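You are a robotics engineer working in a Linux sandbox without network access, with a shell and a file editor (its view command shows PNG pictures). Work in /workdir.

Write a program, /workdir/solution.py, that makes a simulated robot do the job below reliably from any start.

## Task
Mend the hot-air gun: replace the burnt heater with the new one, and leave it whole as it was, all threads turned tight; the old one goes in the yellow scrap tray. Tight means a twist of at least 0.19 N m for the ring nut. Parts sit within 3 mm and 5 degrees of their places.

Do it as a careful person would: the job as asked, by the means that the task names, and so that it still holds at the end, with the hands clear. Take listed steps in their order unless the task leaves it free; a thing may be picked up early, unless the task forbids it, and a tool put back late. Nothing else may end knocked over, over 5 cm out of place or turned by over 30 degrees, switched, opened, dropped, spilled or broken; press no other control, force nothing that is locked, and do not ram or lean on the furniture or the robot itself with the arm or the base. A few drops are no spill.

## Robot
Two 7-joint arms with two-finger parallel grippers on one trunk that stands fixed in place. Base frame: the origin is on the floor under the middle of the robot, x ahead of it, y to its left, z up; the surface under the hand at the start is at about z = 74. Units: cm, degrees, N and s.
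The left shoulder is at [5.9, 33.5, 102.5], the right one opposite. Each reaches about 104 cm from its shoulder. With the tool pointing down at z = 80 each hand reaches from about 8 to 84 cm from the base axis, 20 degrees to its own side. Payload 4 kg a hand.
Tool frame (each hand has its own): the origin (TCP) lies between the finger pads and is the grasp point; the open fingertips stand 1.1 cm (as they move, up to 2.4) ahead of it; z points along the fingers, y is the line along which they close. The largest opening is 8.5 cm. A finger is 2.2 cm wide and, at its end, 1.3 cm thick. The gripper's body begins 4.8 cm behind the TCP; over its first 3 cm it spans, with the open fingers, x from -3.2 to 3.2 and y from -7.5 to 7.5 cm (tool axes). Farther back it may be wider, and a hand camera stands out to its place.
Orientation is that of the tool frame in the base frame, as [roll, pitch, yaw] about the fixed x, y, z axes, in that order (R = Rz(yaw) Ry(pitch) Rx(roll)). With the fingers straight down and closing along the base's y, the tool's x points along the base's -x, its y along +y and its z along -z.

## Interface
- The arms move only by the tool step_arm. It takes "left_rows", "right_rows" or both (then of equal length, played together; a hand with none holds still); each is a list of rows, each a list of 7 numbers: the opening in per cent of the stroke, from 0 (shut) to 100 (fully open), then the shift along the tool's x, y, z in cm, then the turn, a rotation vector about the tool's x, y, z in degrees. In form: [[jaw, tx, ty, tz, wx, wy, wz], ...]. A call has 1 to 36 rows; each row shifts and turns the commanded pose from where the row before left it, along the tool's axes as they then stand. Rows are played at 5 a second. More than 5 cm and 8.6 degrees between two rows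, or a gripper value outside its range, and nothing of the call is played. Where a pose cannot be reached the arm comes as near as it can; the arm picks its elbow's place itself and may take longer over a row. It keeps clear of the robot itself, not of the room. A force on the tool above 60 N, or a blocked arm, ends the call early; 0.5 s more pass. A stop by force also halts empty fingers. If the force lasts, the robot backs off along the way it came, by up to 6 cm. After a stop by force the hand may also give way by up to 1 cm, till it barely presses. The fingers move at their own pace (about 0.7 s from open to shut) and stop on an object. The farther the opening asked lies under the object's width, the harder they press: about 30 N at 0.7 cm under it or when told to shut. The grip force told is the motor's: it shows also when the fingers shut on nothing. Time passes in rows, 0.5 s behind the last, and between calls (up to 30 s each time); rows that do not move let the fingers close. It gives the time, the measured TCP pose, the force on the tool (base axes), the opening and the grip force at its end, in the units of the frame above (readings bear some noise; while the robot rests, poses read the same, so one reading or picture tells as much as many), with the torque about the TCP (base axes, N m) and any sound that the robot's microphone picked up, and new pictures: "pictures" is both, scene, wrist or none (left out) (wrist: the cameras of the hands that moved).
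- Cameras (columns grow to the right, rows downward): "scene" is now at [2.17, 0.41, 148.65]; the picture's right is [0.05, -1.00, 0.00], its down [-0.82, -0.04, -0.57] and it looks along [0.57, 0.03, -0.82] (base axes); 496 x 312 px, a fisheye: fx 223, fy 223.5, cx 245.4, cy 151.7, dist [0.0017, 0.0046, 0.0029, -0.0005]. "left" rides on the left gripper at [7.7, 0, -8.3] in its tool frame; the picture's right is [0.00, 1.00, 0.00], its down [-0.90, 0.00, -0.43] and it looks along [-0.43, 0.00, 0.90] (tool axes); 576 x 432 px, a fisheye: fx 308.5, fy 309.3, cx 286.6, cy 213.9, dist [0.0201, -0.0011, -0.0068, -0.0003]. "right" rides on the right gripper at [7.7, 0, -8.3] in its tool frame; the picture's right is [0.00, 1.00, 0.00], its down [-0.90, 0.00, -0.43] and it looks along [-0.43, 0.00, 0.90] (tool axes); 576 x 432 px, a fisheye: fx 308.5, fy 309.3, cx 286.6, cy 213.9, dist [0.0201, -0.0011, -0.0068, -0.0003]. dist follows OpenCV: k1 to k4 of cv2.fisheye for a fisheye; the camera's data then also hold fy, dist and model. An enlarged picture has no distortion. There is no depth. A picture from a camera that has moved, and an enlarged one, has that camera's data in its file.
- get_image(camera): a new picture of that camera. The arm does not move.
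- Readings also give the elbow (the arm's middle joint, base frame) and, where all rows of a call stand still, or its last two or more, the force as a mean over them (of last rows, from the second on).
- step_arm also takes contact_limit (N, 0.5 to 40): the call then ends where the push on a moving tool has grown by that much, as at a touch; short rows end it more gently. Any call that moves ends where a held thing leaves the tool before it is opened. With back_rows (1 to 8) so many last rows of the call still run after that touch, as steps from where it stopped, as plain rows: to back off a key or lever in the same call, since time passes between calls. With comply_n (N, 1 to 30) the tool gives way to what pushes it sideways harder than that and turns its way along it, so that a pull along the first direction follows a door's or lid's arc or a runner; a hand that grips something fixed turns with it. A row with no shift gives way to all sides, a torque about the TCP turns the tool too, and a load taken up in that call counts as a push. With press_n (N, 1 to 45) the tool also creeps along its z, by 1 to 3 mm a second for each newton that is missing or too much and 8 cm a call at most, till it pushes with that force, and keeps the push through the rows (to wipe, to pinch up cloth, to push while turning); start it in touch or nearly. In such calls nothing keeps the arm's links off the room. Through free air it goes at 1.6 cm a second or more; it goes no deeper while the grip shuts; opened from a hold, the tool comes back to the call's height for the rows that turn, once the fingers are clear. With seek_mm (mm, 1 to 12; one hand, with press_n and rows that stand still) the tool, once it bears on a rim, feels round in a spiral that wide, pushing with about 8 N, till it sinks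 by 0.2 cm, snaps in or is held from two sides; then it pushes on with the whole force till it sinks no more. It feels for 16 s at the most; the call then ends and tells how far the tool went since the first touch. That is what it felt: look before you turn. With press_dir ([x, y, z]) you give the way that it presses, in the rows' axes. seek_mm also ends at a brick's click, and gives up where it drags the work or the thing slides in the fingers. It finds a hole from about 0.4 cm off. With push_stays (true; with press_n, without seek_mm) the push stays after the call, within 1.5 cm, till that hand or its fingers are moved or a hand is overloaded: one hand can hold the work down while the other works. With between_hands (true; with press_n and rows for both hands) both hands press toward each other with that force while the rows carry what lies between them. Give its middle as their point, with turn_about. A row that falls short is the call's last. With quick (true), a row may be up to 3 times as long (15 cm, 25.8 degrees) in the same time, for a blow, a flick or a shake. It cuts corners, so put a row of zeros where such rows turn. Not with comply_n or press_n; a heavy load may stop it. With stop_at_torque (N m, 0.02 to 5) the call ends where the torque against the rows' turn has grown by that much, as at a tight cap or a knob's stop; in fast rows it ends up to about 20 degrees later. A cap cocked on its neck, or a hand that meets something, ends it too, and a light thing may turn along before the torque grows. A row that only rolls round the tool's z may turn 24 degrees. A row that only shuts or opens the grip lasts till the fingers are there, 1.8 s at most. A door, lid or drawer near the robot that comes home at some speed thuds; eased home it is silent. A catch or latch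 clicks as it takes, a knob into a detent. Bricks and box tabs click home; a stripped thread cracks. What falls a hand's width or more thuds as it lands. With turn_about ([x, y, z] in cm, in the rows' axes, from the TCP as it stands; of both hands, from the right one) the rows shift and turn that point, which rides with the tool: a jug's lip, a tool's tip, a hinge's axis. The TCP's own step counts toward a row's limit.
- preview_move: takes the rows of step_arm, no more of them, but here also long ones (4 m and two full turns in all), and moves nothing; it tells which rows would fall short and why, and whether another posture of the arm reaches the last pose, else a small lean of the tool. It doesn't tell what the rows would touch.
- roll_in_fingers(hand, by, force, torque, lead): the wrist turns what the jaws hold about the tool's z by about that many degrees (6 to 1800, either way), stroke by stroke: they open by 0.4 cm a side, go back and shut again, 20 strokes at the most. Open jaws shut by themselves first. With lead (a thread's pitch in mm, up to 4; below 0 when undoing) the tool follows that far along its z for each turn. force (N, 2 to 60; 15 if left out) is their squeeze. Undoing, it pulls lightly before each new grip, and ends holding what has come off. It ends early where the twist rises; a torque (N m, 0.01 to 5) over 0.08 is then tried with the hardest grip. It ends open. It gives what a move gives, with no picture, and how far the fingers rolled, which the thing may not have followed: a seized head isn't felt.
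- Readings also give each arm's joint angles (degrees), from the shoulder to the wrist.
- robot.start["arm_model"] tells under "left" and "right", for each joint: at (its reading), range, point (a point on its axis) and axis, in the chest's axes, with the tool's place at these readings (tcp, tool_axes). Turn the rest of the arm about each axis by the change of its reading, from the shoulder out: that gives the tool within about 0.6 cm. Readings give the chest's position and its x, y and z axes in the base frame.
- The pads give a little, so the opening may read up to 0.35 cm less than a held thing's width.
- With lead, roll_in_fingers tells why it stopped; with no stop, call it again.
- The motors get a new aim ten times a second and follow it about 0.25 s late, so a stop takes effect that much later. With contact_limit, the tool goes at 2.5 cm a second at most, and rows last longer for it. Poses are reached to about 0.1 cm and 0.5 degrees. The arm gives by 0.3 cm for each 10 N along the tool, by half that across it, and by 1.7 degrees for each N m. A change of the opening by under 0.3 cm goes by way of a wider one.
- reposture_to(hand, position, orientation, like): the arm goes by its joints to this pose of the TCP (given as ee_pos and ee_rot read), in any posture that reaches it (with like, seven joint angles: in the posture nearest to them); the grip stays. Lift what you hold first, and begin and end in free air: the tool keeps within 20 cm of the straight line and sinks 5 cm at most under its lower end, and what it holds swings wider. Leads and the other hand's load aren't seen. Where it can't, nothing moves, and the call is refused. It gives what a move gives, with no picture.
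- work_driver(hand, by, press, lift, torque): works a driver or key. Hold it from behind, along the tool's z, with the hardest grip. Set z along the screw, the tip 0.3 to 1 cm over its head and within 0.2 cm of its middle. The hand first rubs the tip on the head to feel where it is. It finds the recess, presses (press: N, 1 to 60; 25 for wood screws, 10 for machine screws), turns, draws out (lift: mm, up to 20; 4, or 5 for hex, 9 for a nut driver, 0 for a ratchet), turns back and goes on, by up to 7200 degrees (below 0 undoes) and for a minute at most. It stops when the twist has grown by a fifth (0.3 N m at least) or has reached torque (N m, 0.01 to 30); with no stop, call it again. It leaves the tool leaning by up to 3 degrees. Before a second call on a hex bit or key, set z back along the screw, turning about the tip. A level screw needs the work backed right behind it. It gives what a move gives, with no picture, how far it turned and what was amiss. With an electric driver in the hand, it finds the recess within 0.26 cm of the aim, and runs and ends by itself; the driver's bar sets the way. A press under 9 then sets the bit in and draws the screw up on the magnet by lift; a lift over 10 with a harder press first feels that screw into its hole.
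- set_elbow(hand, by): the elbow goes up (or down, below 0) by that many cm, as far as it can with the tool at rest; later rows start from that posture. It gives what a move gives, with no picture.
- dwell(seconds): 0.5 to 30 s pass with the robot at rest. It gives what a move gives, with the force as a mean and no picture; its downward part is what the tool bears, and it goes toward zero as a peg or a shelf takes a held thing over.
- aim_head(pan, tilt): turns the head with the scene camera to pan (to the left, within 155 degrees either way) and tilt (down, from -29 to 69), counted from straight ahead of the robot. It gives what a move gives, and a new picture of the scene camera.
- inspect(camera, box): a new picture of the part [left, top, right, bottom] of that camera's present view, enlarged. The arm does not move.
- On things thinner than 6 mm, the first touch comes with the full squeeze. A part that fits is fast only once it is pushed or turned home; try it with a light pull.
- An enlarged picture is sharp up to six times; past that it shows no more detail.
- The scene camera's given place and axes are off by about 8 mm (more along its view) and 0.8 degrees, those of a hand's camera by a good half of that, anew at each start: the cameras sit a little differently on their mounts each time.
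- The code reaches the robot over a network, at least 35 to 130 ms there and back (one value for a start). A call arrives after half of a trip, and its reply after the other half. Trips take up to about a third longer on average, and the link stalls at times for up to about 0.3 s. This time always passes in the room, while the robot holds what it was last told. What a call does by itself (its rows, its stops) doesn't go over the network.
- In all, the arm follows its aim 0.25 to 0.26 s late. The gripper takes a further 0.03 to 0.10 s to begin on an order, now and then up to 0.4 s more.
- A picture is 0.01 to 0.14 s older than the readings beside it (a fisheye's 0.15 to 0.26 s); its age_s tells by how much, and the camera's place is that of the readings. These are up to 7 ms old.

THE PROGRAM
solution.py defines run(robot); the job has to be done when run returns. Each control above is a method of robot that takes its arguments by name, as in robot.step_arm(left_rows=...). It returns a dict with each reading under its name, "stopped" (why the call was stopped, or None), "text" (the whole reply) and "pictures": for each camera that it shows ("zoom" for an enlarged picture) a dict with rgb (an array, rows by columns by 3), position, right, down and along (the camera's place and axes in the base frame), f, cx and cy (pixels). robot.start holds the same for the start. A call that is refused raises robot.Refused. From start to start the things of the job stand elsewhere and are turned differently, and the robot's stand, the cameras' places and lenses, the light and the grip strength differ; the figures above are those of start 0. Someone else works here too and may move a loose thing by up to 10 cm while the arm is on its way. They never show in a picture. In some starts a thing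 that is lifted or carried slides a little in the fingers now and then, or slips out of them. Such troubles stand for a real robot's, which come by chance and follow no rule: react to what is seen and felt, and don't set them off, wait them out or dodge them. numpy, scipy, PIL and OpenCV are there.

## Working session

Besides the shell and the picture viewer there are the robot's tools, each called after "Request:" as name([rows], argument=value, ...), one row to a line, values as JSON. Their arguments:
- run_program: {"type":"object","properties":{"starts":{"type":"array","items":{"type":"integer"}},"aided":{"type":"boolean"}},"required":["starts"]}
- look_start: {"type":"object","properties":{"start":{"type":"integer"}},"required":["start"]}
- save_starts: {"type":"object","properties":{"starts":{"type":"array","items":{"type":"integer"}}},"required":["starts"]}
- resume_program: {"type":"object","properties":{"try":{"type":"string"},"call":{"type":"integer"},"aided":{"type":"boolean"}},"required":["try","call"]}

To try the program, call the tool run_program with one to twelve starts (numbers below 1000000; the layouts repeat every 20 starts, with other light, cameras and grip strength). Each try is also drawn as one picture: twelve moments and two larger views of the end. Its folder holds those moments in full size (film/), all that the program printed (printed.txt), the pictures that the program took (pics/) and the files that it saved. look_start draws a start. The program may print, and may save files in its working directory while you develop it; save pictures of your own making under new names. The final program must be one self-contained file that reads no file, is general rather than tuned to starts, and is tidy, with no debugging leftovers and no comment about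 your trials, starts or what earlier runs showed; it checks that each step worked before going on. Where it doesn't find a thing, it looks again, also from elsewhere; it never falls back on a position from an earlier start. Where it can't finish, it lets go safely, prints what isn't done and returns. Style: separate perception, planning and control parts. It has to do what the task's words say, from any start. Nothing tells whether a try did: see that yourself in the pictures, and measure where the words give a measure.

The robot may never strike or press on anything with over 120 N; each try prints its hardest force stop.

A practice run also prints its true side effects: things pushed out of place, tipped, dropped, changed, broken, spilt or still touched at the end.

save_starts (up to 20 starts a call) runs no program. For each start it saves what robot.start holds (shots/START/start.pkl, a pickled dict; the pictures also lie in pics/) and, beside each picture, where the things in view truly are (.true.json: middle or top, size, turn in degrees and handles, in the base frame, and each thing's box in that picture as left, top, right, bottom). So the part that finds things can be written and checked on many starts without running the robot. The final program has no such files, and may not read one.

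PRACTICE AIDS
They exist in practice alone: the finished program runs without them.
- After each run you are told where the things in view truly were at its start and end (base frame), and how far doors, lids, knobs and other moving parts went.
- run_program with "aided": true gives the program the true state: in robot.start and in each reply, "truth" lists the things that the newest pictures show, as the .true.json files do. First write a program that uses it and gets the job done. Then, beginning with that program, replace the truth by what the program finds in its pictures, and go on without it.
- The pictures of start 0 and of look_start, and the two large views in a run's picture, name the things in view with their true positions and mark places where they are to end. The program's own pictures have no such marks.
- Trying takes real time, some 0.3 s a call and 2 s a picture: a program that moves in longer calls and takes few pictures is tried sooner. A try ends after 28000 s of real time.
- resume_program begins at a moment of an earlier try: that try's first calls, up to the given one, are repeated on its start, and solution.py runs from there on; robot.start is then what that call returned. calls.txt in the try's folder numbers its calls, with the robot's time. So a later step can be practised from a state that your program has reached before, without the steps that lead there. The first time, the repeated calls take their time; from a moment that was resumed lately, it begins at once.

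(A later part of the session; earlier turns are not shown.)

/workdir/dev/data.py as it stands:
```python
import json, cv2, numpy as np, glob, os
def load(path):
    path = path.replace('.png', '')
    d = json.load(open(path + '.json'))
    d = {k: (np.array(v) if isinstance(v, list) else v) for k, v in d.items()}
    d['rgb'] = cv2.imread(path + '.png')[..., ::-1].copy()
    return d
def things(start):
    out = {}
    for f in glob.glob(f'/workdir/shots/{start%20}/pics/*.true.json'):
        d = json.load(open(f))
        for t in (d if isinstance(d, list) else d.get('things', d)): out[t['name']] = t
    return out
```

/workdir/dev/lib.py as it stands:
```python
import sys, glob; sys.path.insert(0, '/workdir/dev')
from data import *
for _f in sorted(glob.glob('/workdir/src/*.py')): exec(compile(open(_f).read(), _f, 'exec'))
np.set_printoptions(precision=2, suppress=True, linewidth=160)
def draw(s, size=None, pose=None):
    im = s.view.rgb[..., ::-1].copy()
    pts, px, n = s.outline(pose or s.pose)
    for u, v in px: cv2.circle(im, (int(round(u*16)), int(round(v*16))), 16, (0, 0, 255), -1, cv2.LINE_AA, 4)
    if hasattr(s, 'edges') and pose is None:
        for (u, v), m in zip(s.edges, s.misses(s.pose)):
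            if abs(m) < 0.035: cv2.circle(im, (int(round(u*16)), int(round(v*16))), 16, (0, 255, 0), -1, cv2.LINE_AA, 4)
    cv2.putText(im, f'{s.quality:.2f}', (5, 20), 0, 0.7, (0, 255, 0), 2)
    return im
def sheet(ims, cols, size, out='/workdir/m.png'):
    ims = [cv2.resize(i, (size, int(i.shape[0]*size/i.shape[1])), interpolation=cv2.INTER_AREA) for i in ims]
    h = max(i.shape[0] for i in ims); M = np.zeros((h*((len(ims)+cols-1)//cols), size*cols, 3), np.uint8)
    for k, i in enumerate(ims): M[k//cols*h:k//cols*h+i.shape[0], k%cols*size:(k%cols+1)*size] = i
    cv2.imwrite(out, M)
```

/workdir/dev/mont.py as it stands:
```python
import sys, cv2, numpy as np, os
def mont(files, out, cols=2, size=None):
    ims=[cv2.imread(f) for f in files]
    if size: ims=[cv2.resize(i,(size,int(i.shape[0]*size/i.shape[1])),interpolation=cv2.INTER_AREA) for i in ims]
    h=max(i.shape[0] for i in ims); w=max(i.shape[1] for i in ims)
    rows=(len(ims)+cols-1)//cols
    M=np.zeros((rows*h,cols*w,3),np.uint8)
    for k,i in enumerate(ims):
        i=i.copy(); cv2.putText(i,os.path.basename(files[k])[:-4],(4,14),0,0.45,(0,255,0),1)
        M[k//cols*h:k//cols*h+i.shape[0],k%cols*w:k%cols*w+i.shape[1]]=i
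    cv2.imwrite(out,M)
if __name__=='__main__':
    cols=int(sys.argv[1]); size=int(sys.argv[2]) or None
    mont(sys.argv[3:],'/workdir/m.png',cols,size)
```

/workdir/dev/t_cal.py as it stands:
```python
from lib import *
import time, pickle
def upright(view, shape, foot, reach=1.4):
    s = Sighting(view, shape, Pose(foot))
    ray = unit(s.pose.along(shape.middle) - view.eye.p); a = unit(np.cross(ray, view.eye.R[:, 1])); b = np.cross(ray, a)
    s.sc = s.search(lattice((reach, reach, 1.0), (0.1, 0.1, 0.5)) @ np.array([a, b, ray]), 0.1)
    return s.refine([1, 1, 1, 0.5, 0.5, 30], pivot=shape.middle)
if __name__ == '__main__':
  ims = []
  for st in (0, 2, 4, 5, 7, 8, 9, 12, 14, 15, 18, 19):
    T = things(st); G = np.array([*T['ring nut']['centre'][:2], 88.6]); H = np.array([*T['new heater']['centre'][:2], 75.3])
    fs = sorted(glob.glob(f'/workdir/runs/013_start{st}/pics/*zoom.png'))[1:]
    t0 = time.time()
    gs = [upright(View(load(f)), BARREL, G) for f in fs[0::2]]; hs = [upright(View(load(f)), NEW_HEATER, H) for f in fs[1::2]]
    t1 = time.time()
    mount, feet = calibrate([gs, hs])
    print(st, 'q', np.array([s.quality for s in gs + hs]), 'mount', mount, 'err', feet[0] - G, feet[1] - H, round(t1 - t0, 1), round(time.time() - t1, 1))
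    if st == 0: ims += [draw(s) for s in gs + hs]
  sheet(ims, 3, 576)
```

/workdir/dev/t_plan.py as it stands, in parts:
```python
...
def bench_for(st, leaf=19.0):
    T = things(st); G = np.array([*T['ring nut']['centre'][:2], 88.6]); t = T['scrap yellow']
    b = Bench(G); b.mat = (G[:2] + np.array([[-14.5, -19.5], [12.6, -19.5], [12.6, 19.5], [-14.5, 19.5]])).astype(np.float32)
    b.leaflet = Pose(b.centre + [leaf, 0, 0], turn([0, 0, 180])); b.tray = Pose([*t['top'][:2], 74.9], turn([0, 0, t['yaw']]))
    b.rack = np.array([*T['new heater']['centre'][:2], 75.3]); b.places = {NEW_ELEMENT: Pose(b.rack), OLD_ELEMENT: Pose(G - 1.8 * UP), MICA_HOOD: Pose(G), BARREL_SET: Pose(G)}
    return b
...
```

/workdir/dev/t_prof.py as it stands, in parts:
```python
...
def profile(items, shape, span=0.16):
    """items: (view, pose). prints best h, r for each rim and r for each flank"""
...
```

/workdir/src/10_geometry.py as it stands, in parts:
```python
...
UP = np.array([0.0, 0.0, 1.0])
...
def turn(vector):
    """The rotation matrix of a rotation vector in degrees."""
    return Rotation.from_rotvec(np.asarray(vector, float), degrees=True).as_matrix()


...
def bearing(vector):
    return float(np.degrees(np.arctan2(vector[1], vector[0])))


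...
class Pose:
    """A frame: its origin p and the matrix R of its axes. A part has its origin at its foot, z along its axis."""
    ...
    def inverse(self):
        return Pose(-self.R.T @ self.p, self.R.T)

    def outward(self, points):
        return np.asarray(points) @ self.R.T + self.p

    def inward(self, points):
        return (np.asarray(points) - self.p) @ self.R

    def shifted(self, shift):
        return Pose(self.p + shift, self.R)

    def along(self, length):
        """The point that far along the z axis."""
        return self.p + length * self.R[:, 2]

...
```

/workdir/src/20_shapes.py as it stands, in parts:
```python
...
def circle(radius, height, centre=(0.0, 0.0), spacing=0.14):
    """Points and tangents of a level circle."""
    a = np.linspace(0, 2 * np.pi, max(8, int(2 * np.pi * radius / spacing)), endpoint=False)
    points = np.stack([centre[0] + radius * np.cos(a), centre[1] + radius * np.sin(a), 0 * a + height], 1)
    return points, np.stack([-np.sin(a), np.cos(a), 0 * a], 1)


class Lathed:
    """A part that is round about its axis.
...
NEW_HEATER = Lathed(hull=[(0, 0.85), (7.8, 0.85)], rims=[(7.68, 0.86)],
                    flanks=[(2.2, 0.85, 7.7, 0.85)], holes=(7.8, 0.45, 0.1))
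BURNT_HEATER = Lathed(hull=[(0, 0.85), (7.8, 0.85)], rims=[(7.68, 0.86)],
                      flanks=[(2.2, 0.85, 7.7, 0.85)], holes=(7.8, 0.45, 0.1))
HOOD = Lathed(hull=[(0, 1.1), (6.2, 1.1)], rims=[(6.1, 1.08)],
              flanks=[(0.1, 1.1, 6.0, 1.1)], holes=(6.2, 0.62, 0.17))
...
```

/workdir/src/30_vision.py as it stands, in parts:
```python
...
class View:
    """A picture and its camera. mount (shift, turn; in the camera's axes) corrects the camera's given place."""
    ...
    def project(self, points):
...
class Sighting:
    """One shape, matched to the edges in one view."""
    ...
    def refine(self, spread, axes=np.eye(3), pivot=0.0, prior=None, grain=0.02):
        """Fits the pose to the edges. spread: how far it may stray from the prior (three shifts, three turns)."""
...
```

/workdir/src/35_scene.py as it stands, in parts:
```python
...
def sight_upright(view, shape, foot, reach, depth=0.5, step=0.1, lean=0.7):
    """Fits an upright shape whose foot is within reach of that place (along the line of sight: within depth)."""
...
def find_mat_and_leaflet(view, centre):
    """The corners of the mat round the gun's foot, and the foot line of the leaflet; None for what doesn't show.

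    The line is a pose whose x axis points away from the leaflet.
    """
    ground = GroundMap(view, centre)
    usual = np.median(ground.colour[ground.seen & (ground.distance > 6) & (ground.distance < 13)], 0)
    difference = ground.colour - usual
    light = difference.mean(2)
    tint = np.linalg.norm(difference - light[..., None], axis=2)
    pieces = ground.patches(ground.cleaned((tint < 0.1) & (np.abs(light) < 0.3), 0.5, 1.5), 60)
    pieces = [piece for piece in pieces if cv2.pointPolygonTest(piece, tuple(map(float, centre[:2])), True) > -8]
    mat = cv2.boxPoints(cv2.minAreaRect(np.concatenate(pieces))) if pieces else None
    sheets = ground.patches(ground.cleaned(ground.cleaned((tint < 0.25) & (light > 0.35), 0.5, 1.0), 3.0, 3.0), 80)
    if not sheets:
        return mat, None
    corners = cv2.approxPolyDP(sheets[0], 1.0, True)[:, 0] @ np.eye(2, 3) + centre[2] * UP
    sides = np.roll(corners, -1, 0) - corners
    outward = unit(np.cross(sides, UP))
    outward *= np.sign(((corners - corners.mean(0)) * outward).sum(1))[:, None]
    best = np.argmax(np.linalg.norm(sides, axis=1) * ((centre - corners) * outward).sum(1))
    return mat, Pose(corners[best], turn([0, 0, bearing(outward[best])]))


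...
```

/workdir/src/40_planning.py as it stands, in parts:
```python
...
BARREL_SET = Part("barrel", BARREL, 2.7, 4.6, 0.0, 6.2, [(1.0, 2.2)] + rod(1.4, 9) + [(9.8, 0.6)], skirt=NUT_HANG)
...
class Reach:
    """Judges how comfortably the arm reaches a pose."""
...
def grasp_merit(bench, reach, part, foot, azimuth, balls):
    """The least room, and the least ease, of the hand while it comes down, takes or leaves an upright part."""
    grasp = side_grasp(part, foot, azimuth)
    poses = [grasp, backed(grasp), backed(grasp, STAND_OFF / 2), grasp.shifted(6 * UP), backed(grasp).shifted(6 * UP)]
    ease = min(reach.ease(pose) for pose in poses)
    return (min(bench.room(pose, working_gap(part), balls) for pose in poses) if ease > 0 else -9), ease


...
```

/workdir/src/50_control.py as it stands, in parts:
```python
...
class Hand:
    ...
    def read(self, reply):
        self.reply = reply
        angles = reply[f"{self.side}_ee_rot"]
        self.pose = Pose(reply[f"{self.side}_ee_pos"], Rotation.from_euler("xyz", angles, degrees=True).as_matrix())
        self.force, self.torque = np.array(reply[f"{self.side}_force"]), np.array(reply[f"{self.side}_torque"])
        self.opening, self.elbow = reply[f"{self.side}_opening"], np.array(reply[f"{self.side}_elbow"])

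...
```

View /workdir/m.png

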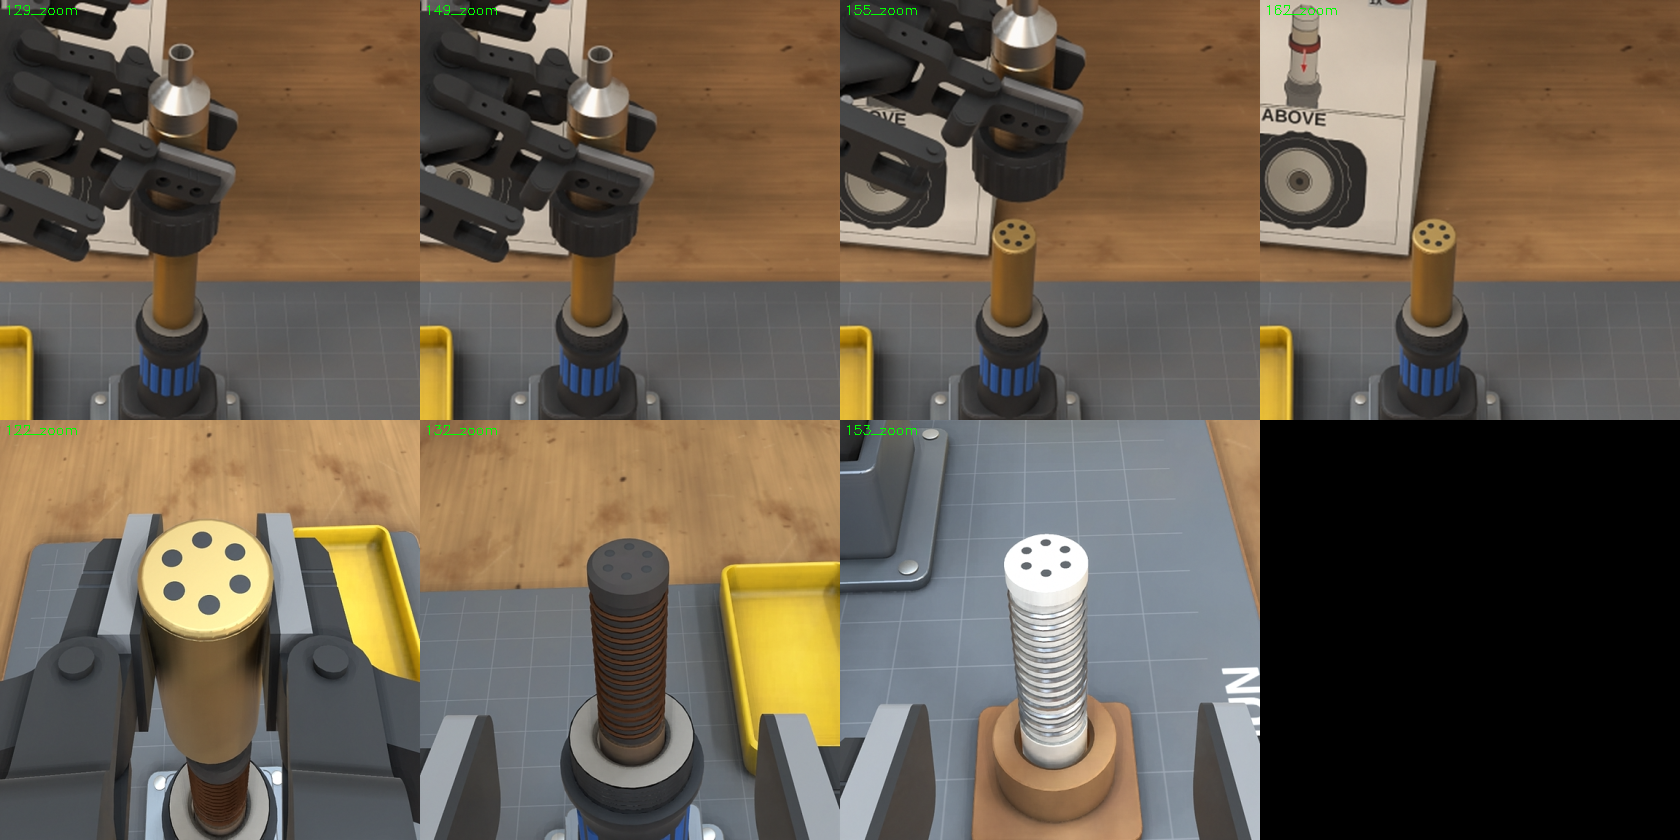

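```bash
cd /workdir && cat > dev/t_park.py <<'E'
from t_plan import *
reach = Reach(pickle.load(open('/workdir/shots/0/start.pkl', 'rb')), 'left')
for st in (18, 19):
    b = bench_for(st, 15.6); b.leaflet = None
    print(st, b.neck, b.tray.p - b.centre, bearing(b.tray.R[:,0]))
    balls = b.balls(but=[BARREL_SET])
    for dx in (10.5, 7.5, 4.5, 0, -4.5, -7.5, -10.5):
        row = []
        for dy in (17, 13, 9, 4, 0, -4, -9, -13, -17):
            spot = b.centre + [dx, dy, 0]
            res = [(min(r / 0.8, e / 6), az, r, e) for az in range(-10, 200, 15) for r, e in [grasp_merit(b, reach, BARREL_SET, spot, az, balls)]]
            m, az, r, e = max(res)
            row.append(f'{az:4d}:{r:4.1f}/{e:3.0f}' if m > 0.5 else '      -      ')
        print(f'{dx:6.1f}', ' '.join(row))
E
cd dev && python3 t_park.py
```

```text
18 [48.3 -2.5 88.6] [ 1.4 11.6  0. ] -178.0
  10.5   65: 1.7/ 15   80: 0.5/ 39   80: 0.6/ 41   65: 1.0/ 21   65: 1.9/ 21   65: 1.8/ 20   65: 2.3/ 17   80: 2.4/ 36   80: 2.9/ 33
   7.5   65: 1.8/ 22   80: 1.2/ 45   65: 0.6/ 29   65: 0.6/ 29       -             -             -         65: 1.6/ 24   65: 2.9/ 20
   4.5   95: 0.6/ 38   50: 0.6/  7   95: 0.6/ 35       -             -             -             -             -         65: 1.4/ 28
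   0.0   50: 0.8/ 14   95: 0.7/ 28   50: 0.6/ 21       -             -             -             -             -         50: 1.0/ 13
  -4.5   95: 1.1/ 21   35: 0.6/  6       -             -             -             -             -             -             -      
  -7.5   95: 1.2/ 16   35: 0.6/ 13       -             -             -             -             -             -         35: 0.6/  5
 -10.5   80: 1.5/ 24       -             -             -             -             -             -             -             -      
19 [58.3  2.5 88.6] [3.6 9.9 0. ] -8.0
  10.5   95: 2.3/ 33  110: 1.0/ 50   80: 1.2/ 13  110: 0.6/ 44   80: 0.6/ 17   80: 0.9/ 18   80: 1.0/ 17   80: 2.4/ 14   80: 2.9/ 10
   7.5   80: 2.6/ 17  110: 0.8/ 47   80: 0.9/ 23       -             -             -             -             -         80: 1.2/ 21
   4.5   80: 2.2/ 25   80: 0.9/ 28   80: 0.9/ 31       -             -             -             -             -             -      
   0.0   80: 1.6/ 35   65: 1.0/ 15   80: 0.6/ 40       -             -             -             -             -             -      
  -4.5   95: 1.7/ 42       -             -             -             -             -             -             -             -      
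  -7.5   95: 2.4/ 37   95: 1.2/ 34       -             -             -             -             -             -             -      
 -10.5   95: 2.3/ 31       -             -             -             -             -             -             -             -      
```

```bash
cd /workdir && python3 - <<'E'
import re
p='src/35_scene.py'; s=open(p).read()
s=s.replace('''    The line is a pose whose x axis points away from the leaflet.
''','''    The line is a pose at the leaflet's right end; its x axis points away from the leaflet, its y axis to the right.
''')
s=s.replace('''    return mat, Pose(corners[best], turn([0, 0, bearing(outward[best])]))
''','''    line = Pose(corners[best], turn([0, 0, bearing(outward[best])]))
    return mat, line.shifted(line.R[:, 1] * line.inward(corners)[:, 1].max())
''')
open(p,'w').write(s)
E
cat > dev/t_leaf.py <<'E'
from lib import *
import re
ims=[]
for d in sorted(glob.glob('/workdir/runs/015_*')):
    st=int(d.split('start')[1]); T=things(st); G=np.array([*T['ring nut']['centre'][:2], 74.9])
    for f in sorted(glob.glob(d+'/pics/*_left.png'))[1:3]:
        v=View(load(f)); mat,leaf=find_mat_and_leaflet(v,G)
        print(st, f[-12:], None if leaf is None else (leaf.p-G, bearing(leaf.R[:,0])), None if mat is None else (mat-G[:2]).round(1).tolist())
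        im=v.rgb[...,::-1].copy()
        if leaf is not None:
            for t in np.arange(-40,0.1,2): cv2.circle(im, tuple(int(a) for a in v.project(leaf.outward([0,t,0]))),2,(0,0,255),-1)
        ims.append(im)
sheet(ims,4,450)
E
cd dev; python3 t_leaf.py
```

```text
0 007_left.png (array([20.65,  7.18,  0.  ]), -173.04704253182607) [[-15.0, -19.5], [12.5, -19.5], [12.5, 20.5], [-15.0, 20.5]]
0 013_left.png (array([20.54,  7.41,  0.  ]), -172.8749836510982) [[-15.0, 19.2], [-15.0, -20.7], [12.7, -20.7], [12.7, 19.2]]
18 007_left.png (array([16.16, -4.09,  0.  ]), 174.2127570359685) [[-14.5, -19.8], [13.2, -19.8], [13.2, 20.0], [-14.5, 20.0]]
18 013_left.png (array([16.42, -0.13,  0.  ]), 174.8055710922652) [[-15.2, -19.9], [12.5, -20.2], [12.8, 19.8], [-14.9, 20.1]]
4 007_left.png (array([18.83, 10.5 ,  0.  ]), -178.09084756700364) [[-14.7, 19.1], [-14.3, -20.2], [12.9, -19.9], [12.5, 19.3]]
4 013_left.png (array([18.85, 10.49,  0.  ]), -178.53119928561418) [[-14.7, 19.8], [-14.3, -19.4], [12.9, -19.1], [12.5, 20.1]]
5 007_left.png (array([18.75,  5.5 ,  0.  ]), 170.45547443444187) [[-15.3, -19.7], [12.6, -20.1], [13.1, 20.0], [-14.8, 20.4]]
5 013_left.png (array([18.39,  4.95,  0.  ]), 169.93093730111056) [[-15.4, -19.7], [12.5, -20.1], [13.1, 20.0], [-14.8, 20.4]]
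```

View /workdir/m.png

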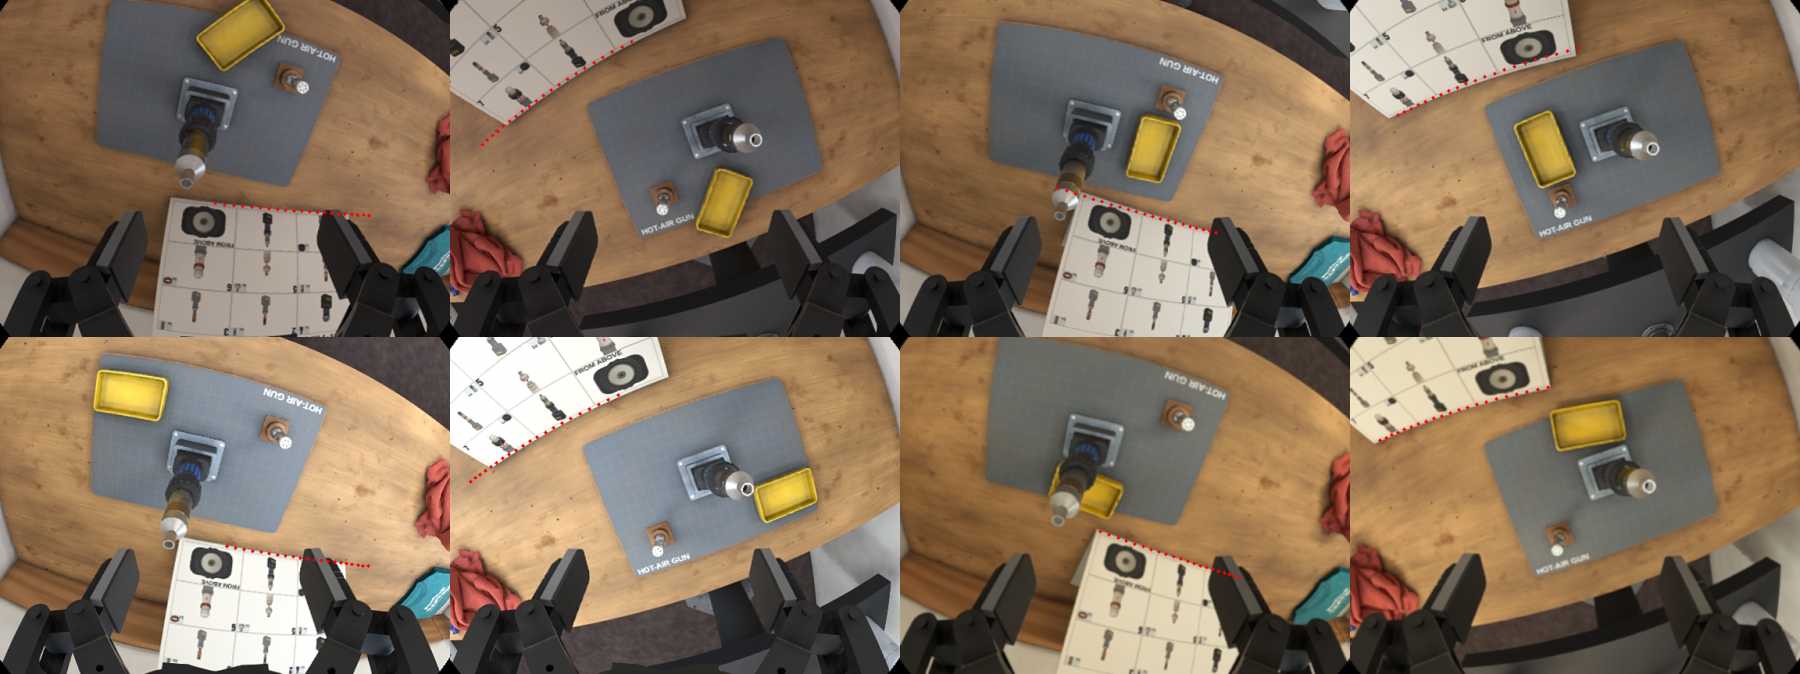

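```bash
cd /workdir && python3 - <<'E'
p='src/35_scene.py'; s=open(p).read()
s=s.replace('''    The line is a pose at the leaflet's right end; its x axis points away from the leaflet, its y axis to the right.
''','''    The line is a pose whose x axis points away from the leaflet.
''')
s=s.replace('''    line = Pose(corners[best], turn([0, 0, bearing(outward[best])]))
    return mat, line.shifted(line.R[:, 1] * line.inward(corners)[:, 1].max())
''','''    return mat, Pose(corners[best], turn([0, 0, bearing(outward[best])]))
''')
open(p,'w').write(s)
E
ls runs/012_start4/pics runs/012_start1/pics runs/012_start3/pics | grep png | tr '\n' ' '; python3 dev/mont.py 3 576 runs/015_start4/pics/{136,141,142,148}_*.png runs/015_start0/pics/$(ls runs/015_start0/pics | grep left.png | tail -1) runs/015_start5/pics/$(ls runs/015_start5/pics | grep left.png | tail -1)
```

```text
000_left.png 000_right.png 000_scene.png 044_left.png 048_left.png 050_left.png 060_left.png 062_left.png 072_left.png 074_left.png 080_left.png 088_left.png 089_left.png 091_left.png 093_left.png 098_left.png 100_left.png 102_left.png 103_left.png 109_left.png 110_left.png 112_left.png 166_left.png 000_left.png 000_right.png 000_scene.png 041_left.png 044_left.png 047_left.png 056_left.png 059_left.png 068_left.png 071_left.png 076_left.png 084_left.png 085_left.png 088_left.png 089_left.png 095_left.png 096_left.png 098_left.png 099_left.png 105_left.png 106_left.png 109_left.png 163_left.png 000_left.png 000_right.png 000_scene.png 042_left.png 045_left.png 048_left.png 057_left.png 060_left.png 069_left.png 071_left.png 076_left.png 084_left.png 086_left.png 088_left.png 089_left.png 095_left.png 096_left.png 098_left.png 099_left.png 105_left.png 106_left.png 109_left.png 113_left.png 
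```

View /workdir/m.png

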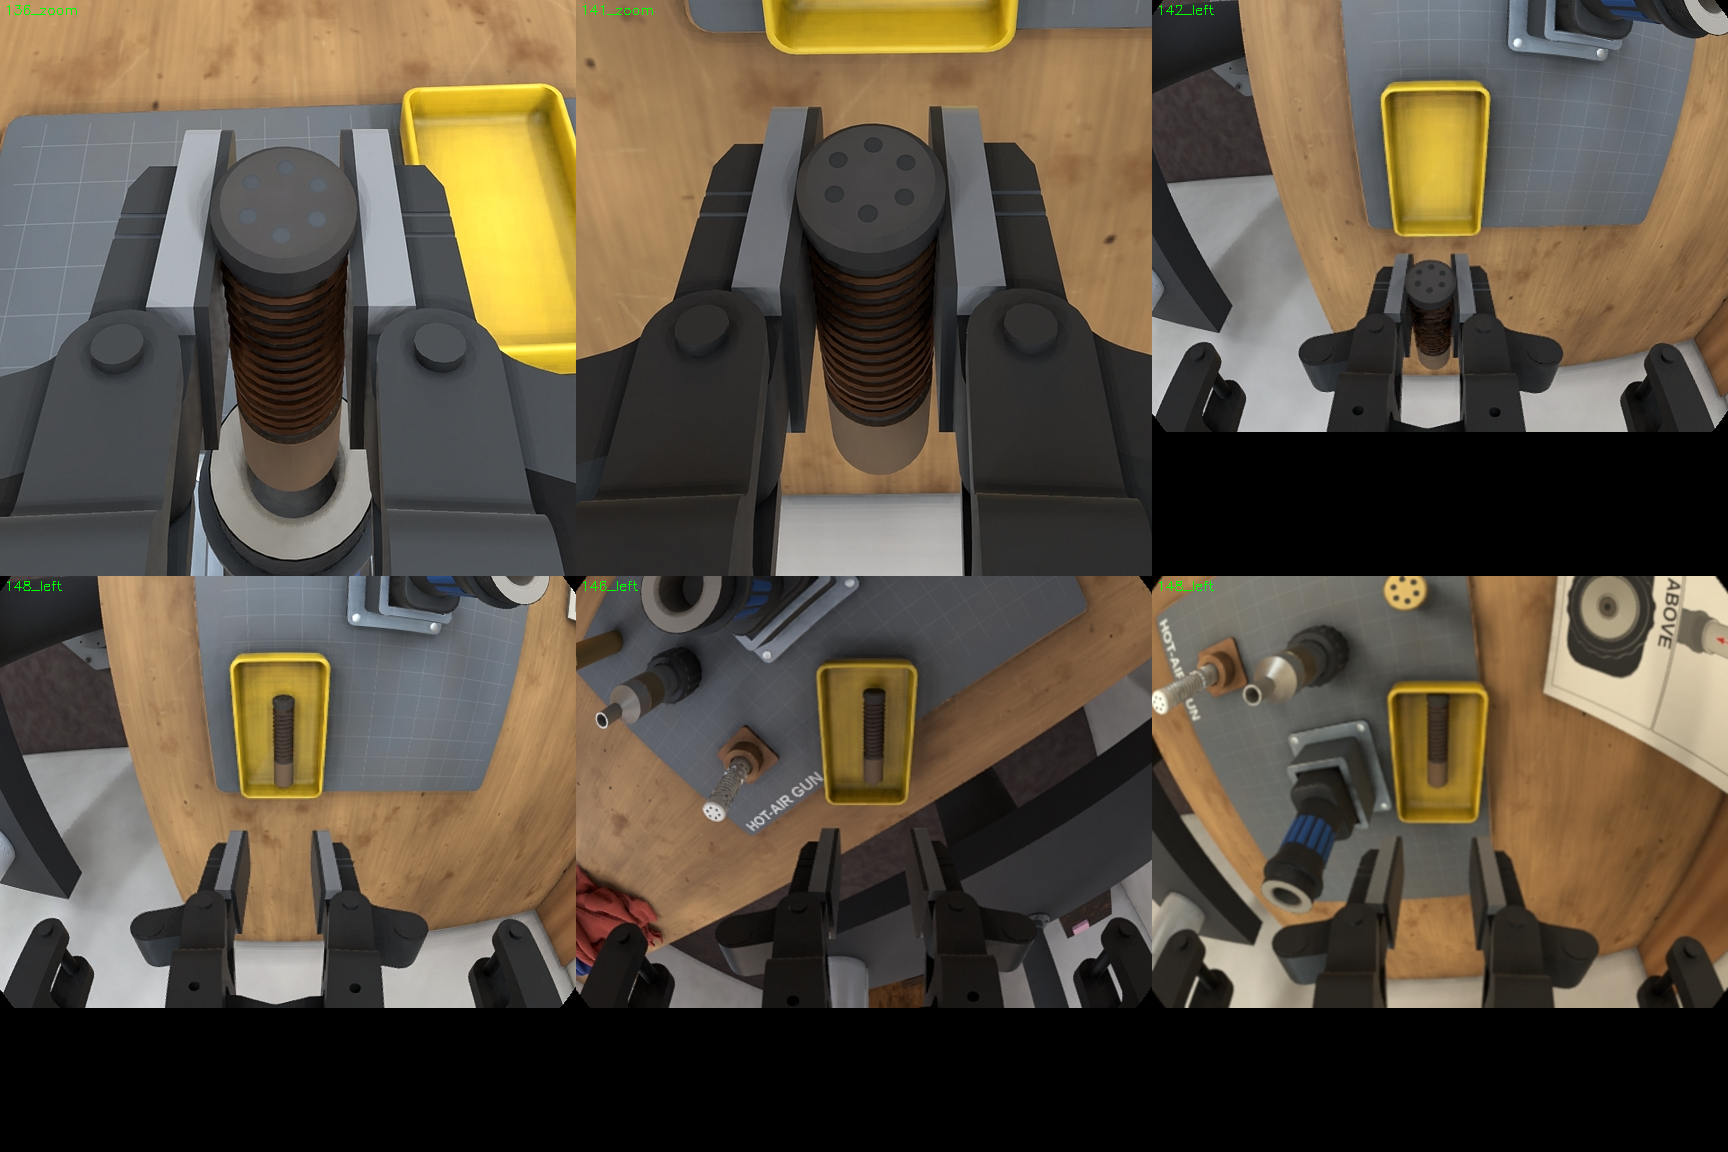

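```bash
cd /workdir && cat dev/t_prof.py dev/t_prof2.py; cat runs/015_start4/pics/136_zoom.json; head -30 runs/015_start4/calls.txt; ls runs/015_start4/pics/*true* | head
```

```text
from lib import *
from t_cal import upright
def profile(items, shape, span=0.16):
    """items: (view, pose). prints best h, r for each rim and r for each flank"""
    fields = [edge_field(np.log(v.rgb.astype(np.float32) + 12), 0.015 * v.scale(p.along(shape.middle)), 0.15) for v, p in items]
    d = np.arange(-span, span + 1e-6, 0.01)
    def scan(sub, dhs, drs, centre=None):
        tot = np.zeros((len(dhs), len(drs))); n = 0
        for (v, p), f in zip(items, fields):
            pts, tan = sub.outline(p.inward(v.eye.p))
            if not len(pts): continue
            px = v.project(p.outward(pts)); c = unit(v.project(p.outward(pts + 0.01 * tan)) - px); nn = doubled(c[:, ::-1] * [1, -1])
            rad = unit(pts * FLAT) if centre is None else centre(pts)
            Q = pts + dhs[:, None, None, None] * (UP if centre is None else unit(pts * FLAT - 0.1 * rad)[None, None] * 0 + UP) + drs[None, :, None, None] * rad
            tot += (sample(f, v.project(p.outward(Q))) * nn).sum((2, 3)); n += len(pts)
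        tot /= max(n, 1); i, j = np.unravel_index(tot.argmax(), tot.shape)
        return dhs[i], drs[j], tot[i, j]
    for h, r in shape.rims:
        dh, dr, sc = scan(Lathed(shape.hull, [(h, r)], []), d, d[abs(d) < 0.061])
        print(f'rim {h} {r} -> {h+dh:.2f} {r+dr:.2f} score {sc:.2f}')
    for fl in shape.flanks:
        class Sub:
            def outline(s, eye):
                x = Lathed(shape.hull, [(-50, 0.1)], [fl]); p, t = x.outline(eye); k = p[:, 2] > -40; return p[k], t[k]
        dh, dr, sc = scan(Sub(), np.zeros(1), d[abs(d) < 0.11]); print('flank', fl, f'dr {dr:.2f} score {sc:.2f}')
    if shape.holes:
        h, pr, r = shape.holes; best = []
        for dp in np.arange(-0.04, 0.041, 0.01):
          for dr in np.arange(-0.03, 0.031, 0.01):
            best.append((scan(Lathed(shape.hull, [], [], (h, pr + dp, r + dr)), np.arange(-0.06, 0.061, 0.02), np.zeros(1)), pr + dp, r + dr))
        b = max(best, key=lambda b: b[0][2]); print('holes', np.round([h + b[0][0], b[1], b[2], b[0][2]], 3))
if __name__ == '__main__':
  A, B = [], []
  for st in (0, 2, 5, 9, 15):
    T = things(st); G = np.array([*T['ring nut']['centre'][:2], 88.6]); H = np.array([*T['new heater']['centre'][:2], 75.3])
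    fs = sorted(glob.glob(f'/workdir/runs/013_start{st}/pics/*zoom.png'))[1:]
    gs = [upright(View(load(f)), BARREL, G) for f in fs[0::2]]; hs = [upright(View(load(f)), NEW_HEATER, H) for f in fs[1::2]]
    A += [(s.view, s.pose) for s in gs]; B += [(s.view, s.pose) for s in hs]
  profile(A, BARREL); profile(B, NEW_HEATER)
from lib import *
from t_cal import upright
from t_prof import profile
A, B = [], []
for st in (0, 2, 4, 5, 7, 8, 9, 12, 14, 15, 18, 19):
    T = things(st); G = np.array([*T['ring nut']['centre'][:2], 88.6]); H = np.array([*T['new heater']['centre'][:2], 75.3])
    fs = sorted(glob.glob(f'/workdir/runs/013_start{st}/pics/*zoom.png'))[1:]
    gs = [upright(View(load(f)), BARREL, G) for f in fs[0::2]]; hs = [upright(View(load(f)), NEW_HEATER, H) for f in fs[1::2]]
    mount, feet = calibrate([gs, hs])
    res = []
    for g, foot in ((gs, feet[0]), (hs, feet[1])):
        for s in g:
            res.append(np.median(np.abs(s.misses(Pose(foot, turn([0, 0, bearing(s.pose.R[:, 0])])), View(s.view.picture, mount)))))
    print(st, 'q', np.array([s.quality for s in gs + hs]), 'mount', mount, 'err', feet[0] - G, feet[1] - H, 'res', np.array(res) * 10)
    if st < 8: A += [(s.view, s.pose) for s in gs]; B += [(s.view, s.pose) for s in hs]
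profile(A, BARREL); profile(B, NEW_HEATER)
{"position": [63.51, 3.17, 106.63], "right": [-0.9994, 0.0346, 0.0016], "down": [0.0235, 0.7111, -0.7026], "along": [-0.0255, -0.7022, -0.7116], "f": 865.9, "cx": 305.4, "cy": 16.2, "age_s": 0.183}1 1.7 s step_arm
2 2.9 s aim_head
3 2.9 s inspect
4 9.7 s inspect
5 12.7 s step_arm
6 12.8 s get_image
7 12.8 s inspect
8 16.8 s step_arm
9 16.9 s inspect
10 20.0 s step_arm
11 20.1 s get_image
12 20.2 s inspect
13 23.4 s step_arm
14 24.9 s step_arm
15 25.0 s inspect
16 27.2 s step_arm
17 27.2 s inspect
18 29.0 s inspect
19 33.6 s inspect
20 35.8 s step_arm
21 39.8 s step_arm
22 42.8 s step_arm
23 45.2 s step_arm
24 50.0 s step_arm
25 52.2 s step_arm
26 57.3 s step_arm
27 59.5 s step_arm
28 64.8 s step_arm
29 67.8 s step_arm
30 71.7 s step_armls: cannot access 'runs/015_start4/pics/*true*': No such file or directory
```

```bash
cd /workdir && cat > dev/logs.py <<'E'
from lib import *
import re, pickle
def nums(s): return np.array([float(x) for x in re.findall(r'-?\d+\.?\d*', s)])
class Run:
    """pairs the log's sightings with their pictures"""
    def __init__(s, d):
        s.d = d; s.log = open(d + '/log.txt').read().split('\n'); s.st = int(d.split('start')[1])
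        calls = [l.split()[-1] for l in open(d + '/calls.txt')]
        zooms = sorted(glob.glob(d + '/pics/*_zoom.png')); s.zoom = dict(zip([i + 1 for i, c in enumerate(calls) if c == 'inspect'], zooms))
        l = [l for l in s.log if 'survey mount' in l][0]; s.mount = nums(l.split('mount')[1])[:6]; s.neck = nums(l.split('neck')[1])[:3]
        s.rig = Pose([7.7, 0, -8.3], Rotation.from_matrix(np.array([[0, 1, 0], [-0.9026, 0, -0.4305], [-0.4305, 0, 0.9026]]).T).as_matrix())
        st = pickle.load(open(f'/workdir/shots/{s.st % 20}/start.pkl', 'rb'))
        s.rig = Pose(st['left_ee_pos'], Rotation.from_euler('xyz', st['left_ee_rot'], degrees=True).as_matrix()).inverse() @ View(st['pictures']['left']).given
    def lines(s, key):
        return [(int(l[1:].split()[0]), l) for l in s.log if key in l]
    def view(s, n): return View(load(s.zoom[n]), s.mount)
    def tool(s, v): return v.given @ s.rig.inverse()
E
cat > dev/t_prof3.py <<'E'
from logs import *
from t_prof import profile
H = Lathed(hull=[(0, 0.85), (7.8, 0.85)], rims=[(7.68, 0.86), (0.0, 0.83), (2.0, 0.85)], flanks=[(0.1, 0.83, 1.9, 0.83), (2.2, 0.85, 7.7, 0.85)], holes=(7.8, 0.45, 0.1))
M = Lathed(hull=[(0, 1.1), (6.2, 1.1)], rims=[(6.1, 1.08), (0, 1.1)], flanks=[(0.1, 1.1, 6.0, 1.1)], holes=(6.2, 0.62, 0.17))
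A, B, C, D, ims = [], [], [], [], []
for d in ('0', '4', '5'):
    r = Run('/workdir/runs/015_start' + d); T = things(r.st); G = np.array([*T['ring nut']['centre'][:2], 88.6])
    for name, shape, foot, out in (('burnt heater', BURNT_HEATER, G - 1.8 * UP, A), ('new heater', NEW_HEATER, np.array([*T['new heater']['centre'][:2], 75.3]), B), ('mica hood', HOOD, G, C)):
        n0 = r.lines('held ' + name)[0][0]; n = [k for k, _ in r.lines('see ' + name) if k < n0][-1]
        s = sight_upright(r.view(n), shape, foot, 1.0)
        grasp = nums([l for k, l in r.lines('] take ') if k > n][0].split('take')[1])[:3]
        v = r.view(n0); pose = Pose(foot + r.tool(v).p - grasp, turn([0, 0, bearing(s.pose.R[:, 0])]))
        sg = Sighting(v, shape, pose); sg.refine([0.3, 0.3, 0.3, 0.1, 0.1, 10], pivot=shape.height)
        print(d, name, s.pose.p - foot, sg.pose.p - pose.p, sg.quality)
        out.append((v, sg.pose)); sg.shape = M if shape is HOOD else H; ims.append(draw(sg, pose=sg.pose))
    for n, l in r.lines('see mica hood'):
        v = r.view(n); foot = v.eye.p * 0; t = r.tool(v); foot = t.along(7) - 4.4 * UP
        s = sight_upright(v, HOOD, foot, 1.0); D.append((v, s.pose))
profile(A, H, 0.3); profile(B, H, 0.3); profile(C, M, 0.3); profile(D, M, 0.3)
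sheet(ims, 3, 560)
E
cd dev; python3 t_prof3.py
```

```text
0 burnt heater [-0.01 -0.17 -0.08] [-0.09  0.16  0.27] 0.4152542372881356
0 new heater [-0.07 -0.14 -0.04] [-0.03 -0.04 -0.05] 0.24603174603174602
0 mica hood [-0.06  0.   -0.01] [ 0.1   0.01 -0.07] 0.855072463768116
4 burnt heater [-0.02 -0.35 -0.07] [ 0.08 -0.04 -0.1 ] 0.8671875
4 new heater [-0.03 -0.22 -0.  ] [ 0.13 -0.   -0.08] 0.8790322580645161
4 mica hood [ 0.02 -0.19 -0.05] [ 0.14 -0.04 -0.05] 0.8115942028985508
5 burnt heater [ 0.03 -0.22 -0.2 ] [-0.04  0.05 -0.08] 0.8095238095238095
5 new heater [ 0.05 -0.09 -0.06] [ 0.03  0.05 -0.04] 0.8688524590163934
5 mica hood [ 0.11 -0.05 -0.05] [ 0.11  0.06 -0.08] 0.8059701492537313
rim 7.68 0.86 -> 7.68 0.86 score 0.72
rim 0.0 0.83 -> 0.06 0.85 score 0.46
rim 2.0 0.85 -> 2.30 0.84 score 0.66
flank (0.1, 0.83, 1.9, 0.83) dr 0.02 score 0.75
flank (2.2, 0.85, 7.7, 0.85) dr -0.02 score 0.65
holes [7.8  0.46 0.1  0.2 ]
rim 7.68 0.86 -> 7.67 0.86 score 0.75
rim 0.0 0.83 -> -0.10 0.82 score 0.65
rim 2.0 0.85 -> 2.30 0.83 score 0.71
flank (0.1, 0.83, 1.9, 0.83) dr -0.02 score 0.48
flank (2.2, 0.85, 7.7, 0.85) dr -0.04 score 0.57
holes [7.8  0.45 0.11 0.65]
rim 6.1 1.08 -> 6.17 1.03 score 0.84
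rim 0 1.1 -> 0.13 1.11 score 0.80
flank (0.1, 1.1, 6.0, 1.1) dr 0.00 score 0.75
holes [6.2  0.6  0.17 0.95]
rim 6.1 1.08 -> 6.12 1.10 score 0.80
rim 0 1.1 -> -0.05 1.11 score 0.75
flank (0.1, 1.1, 6.0, 1.1) dr 0.00 score 0.78
holes [6.2  0.61 0.17 0.96]
```

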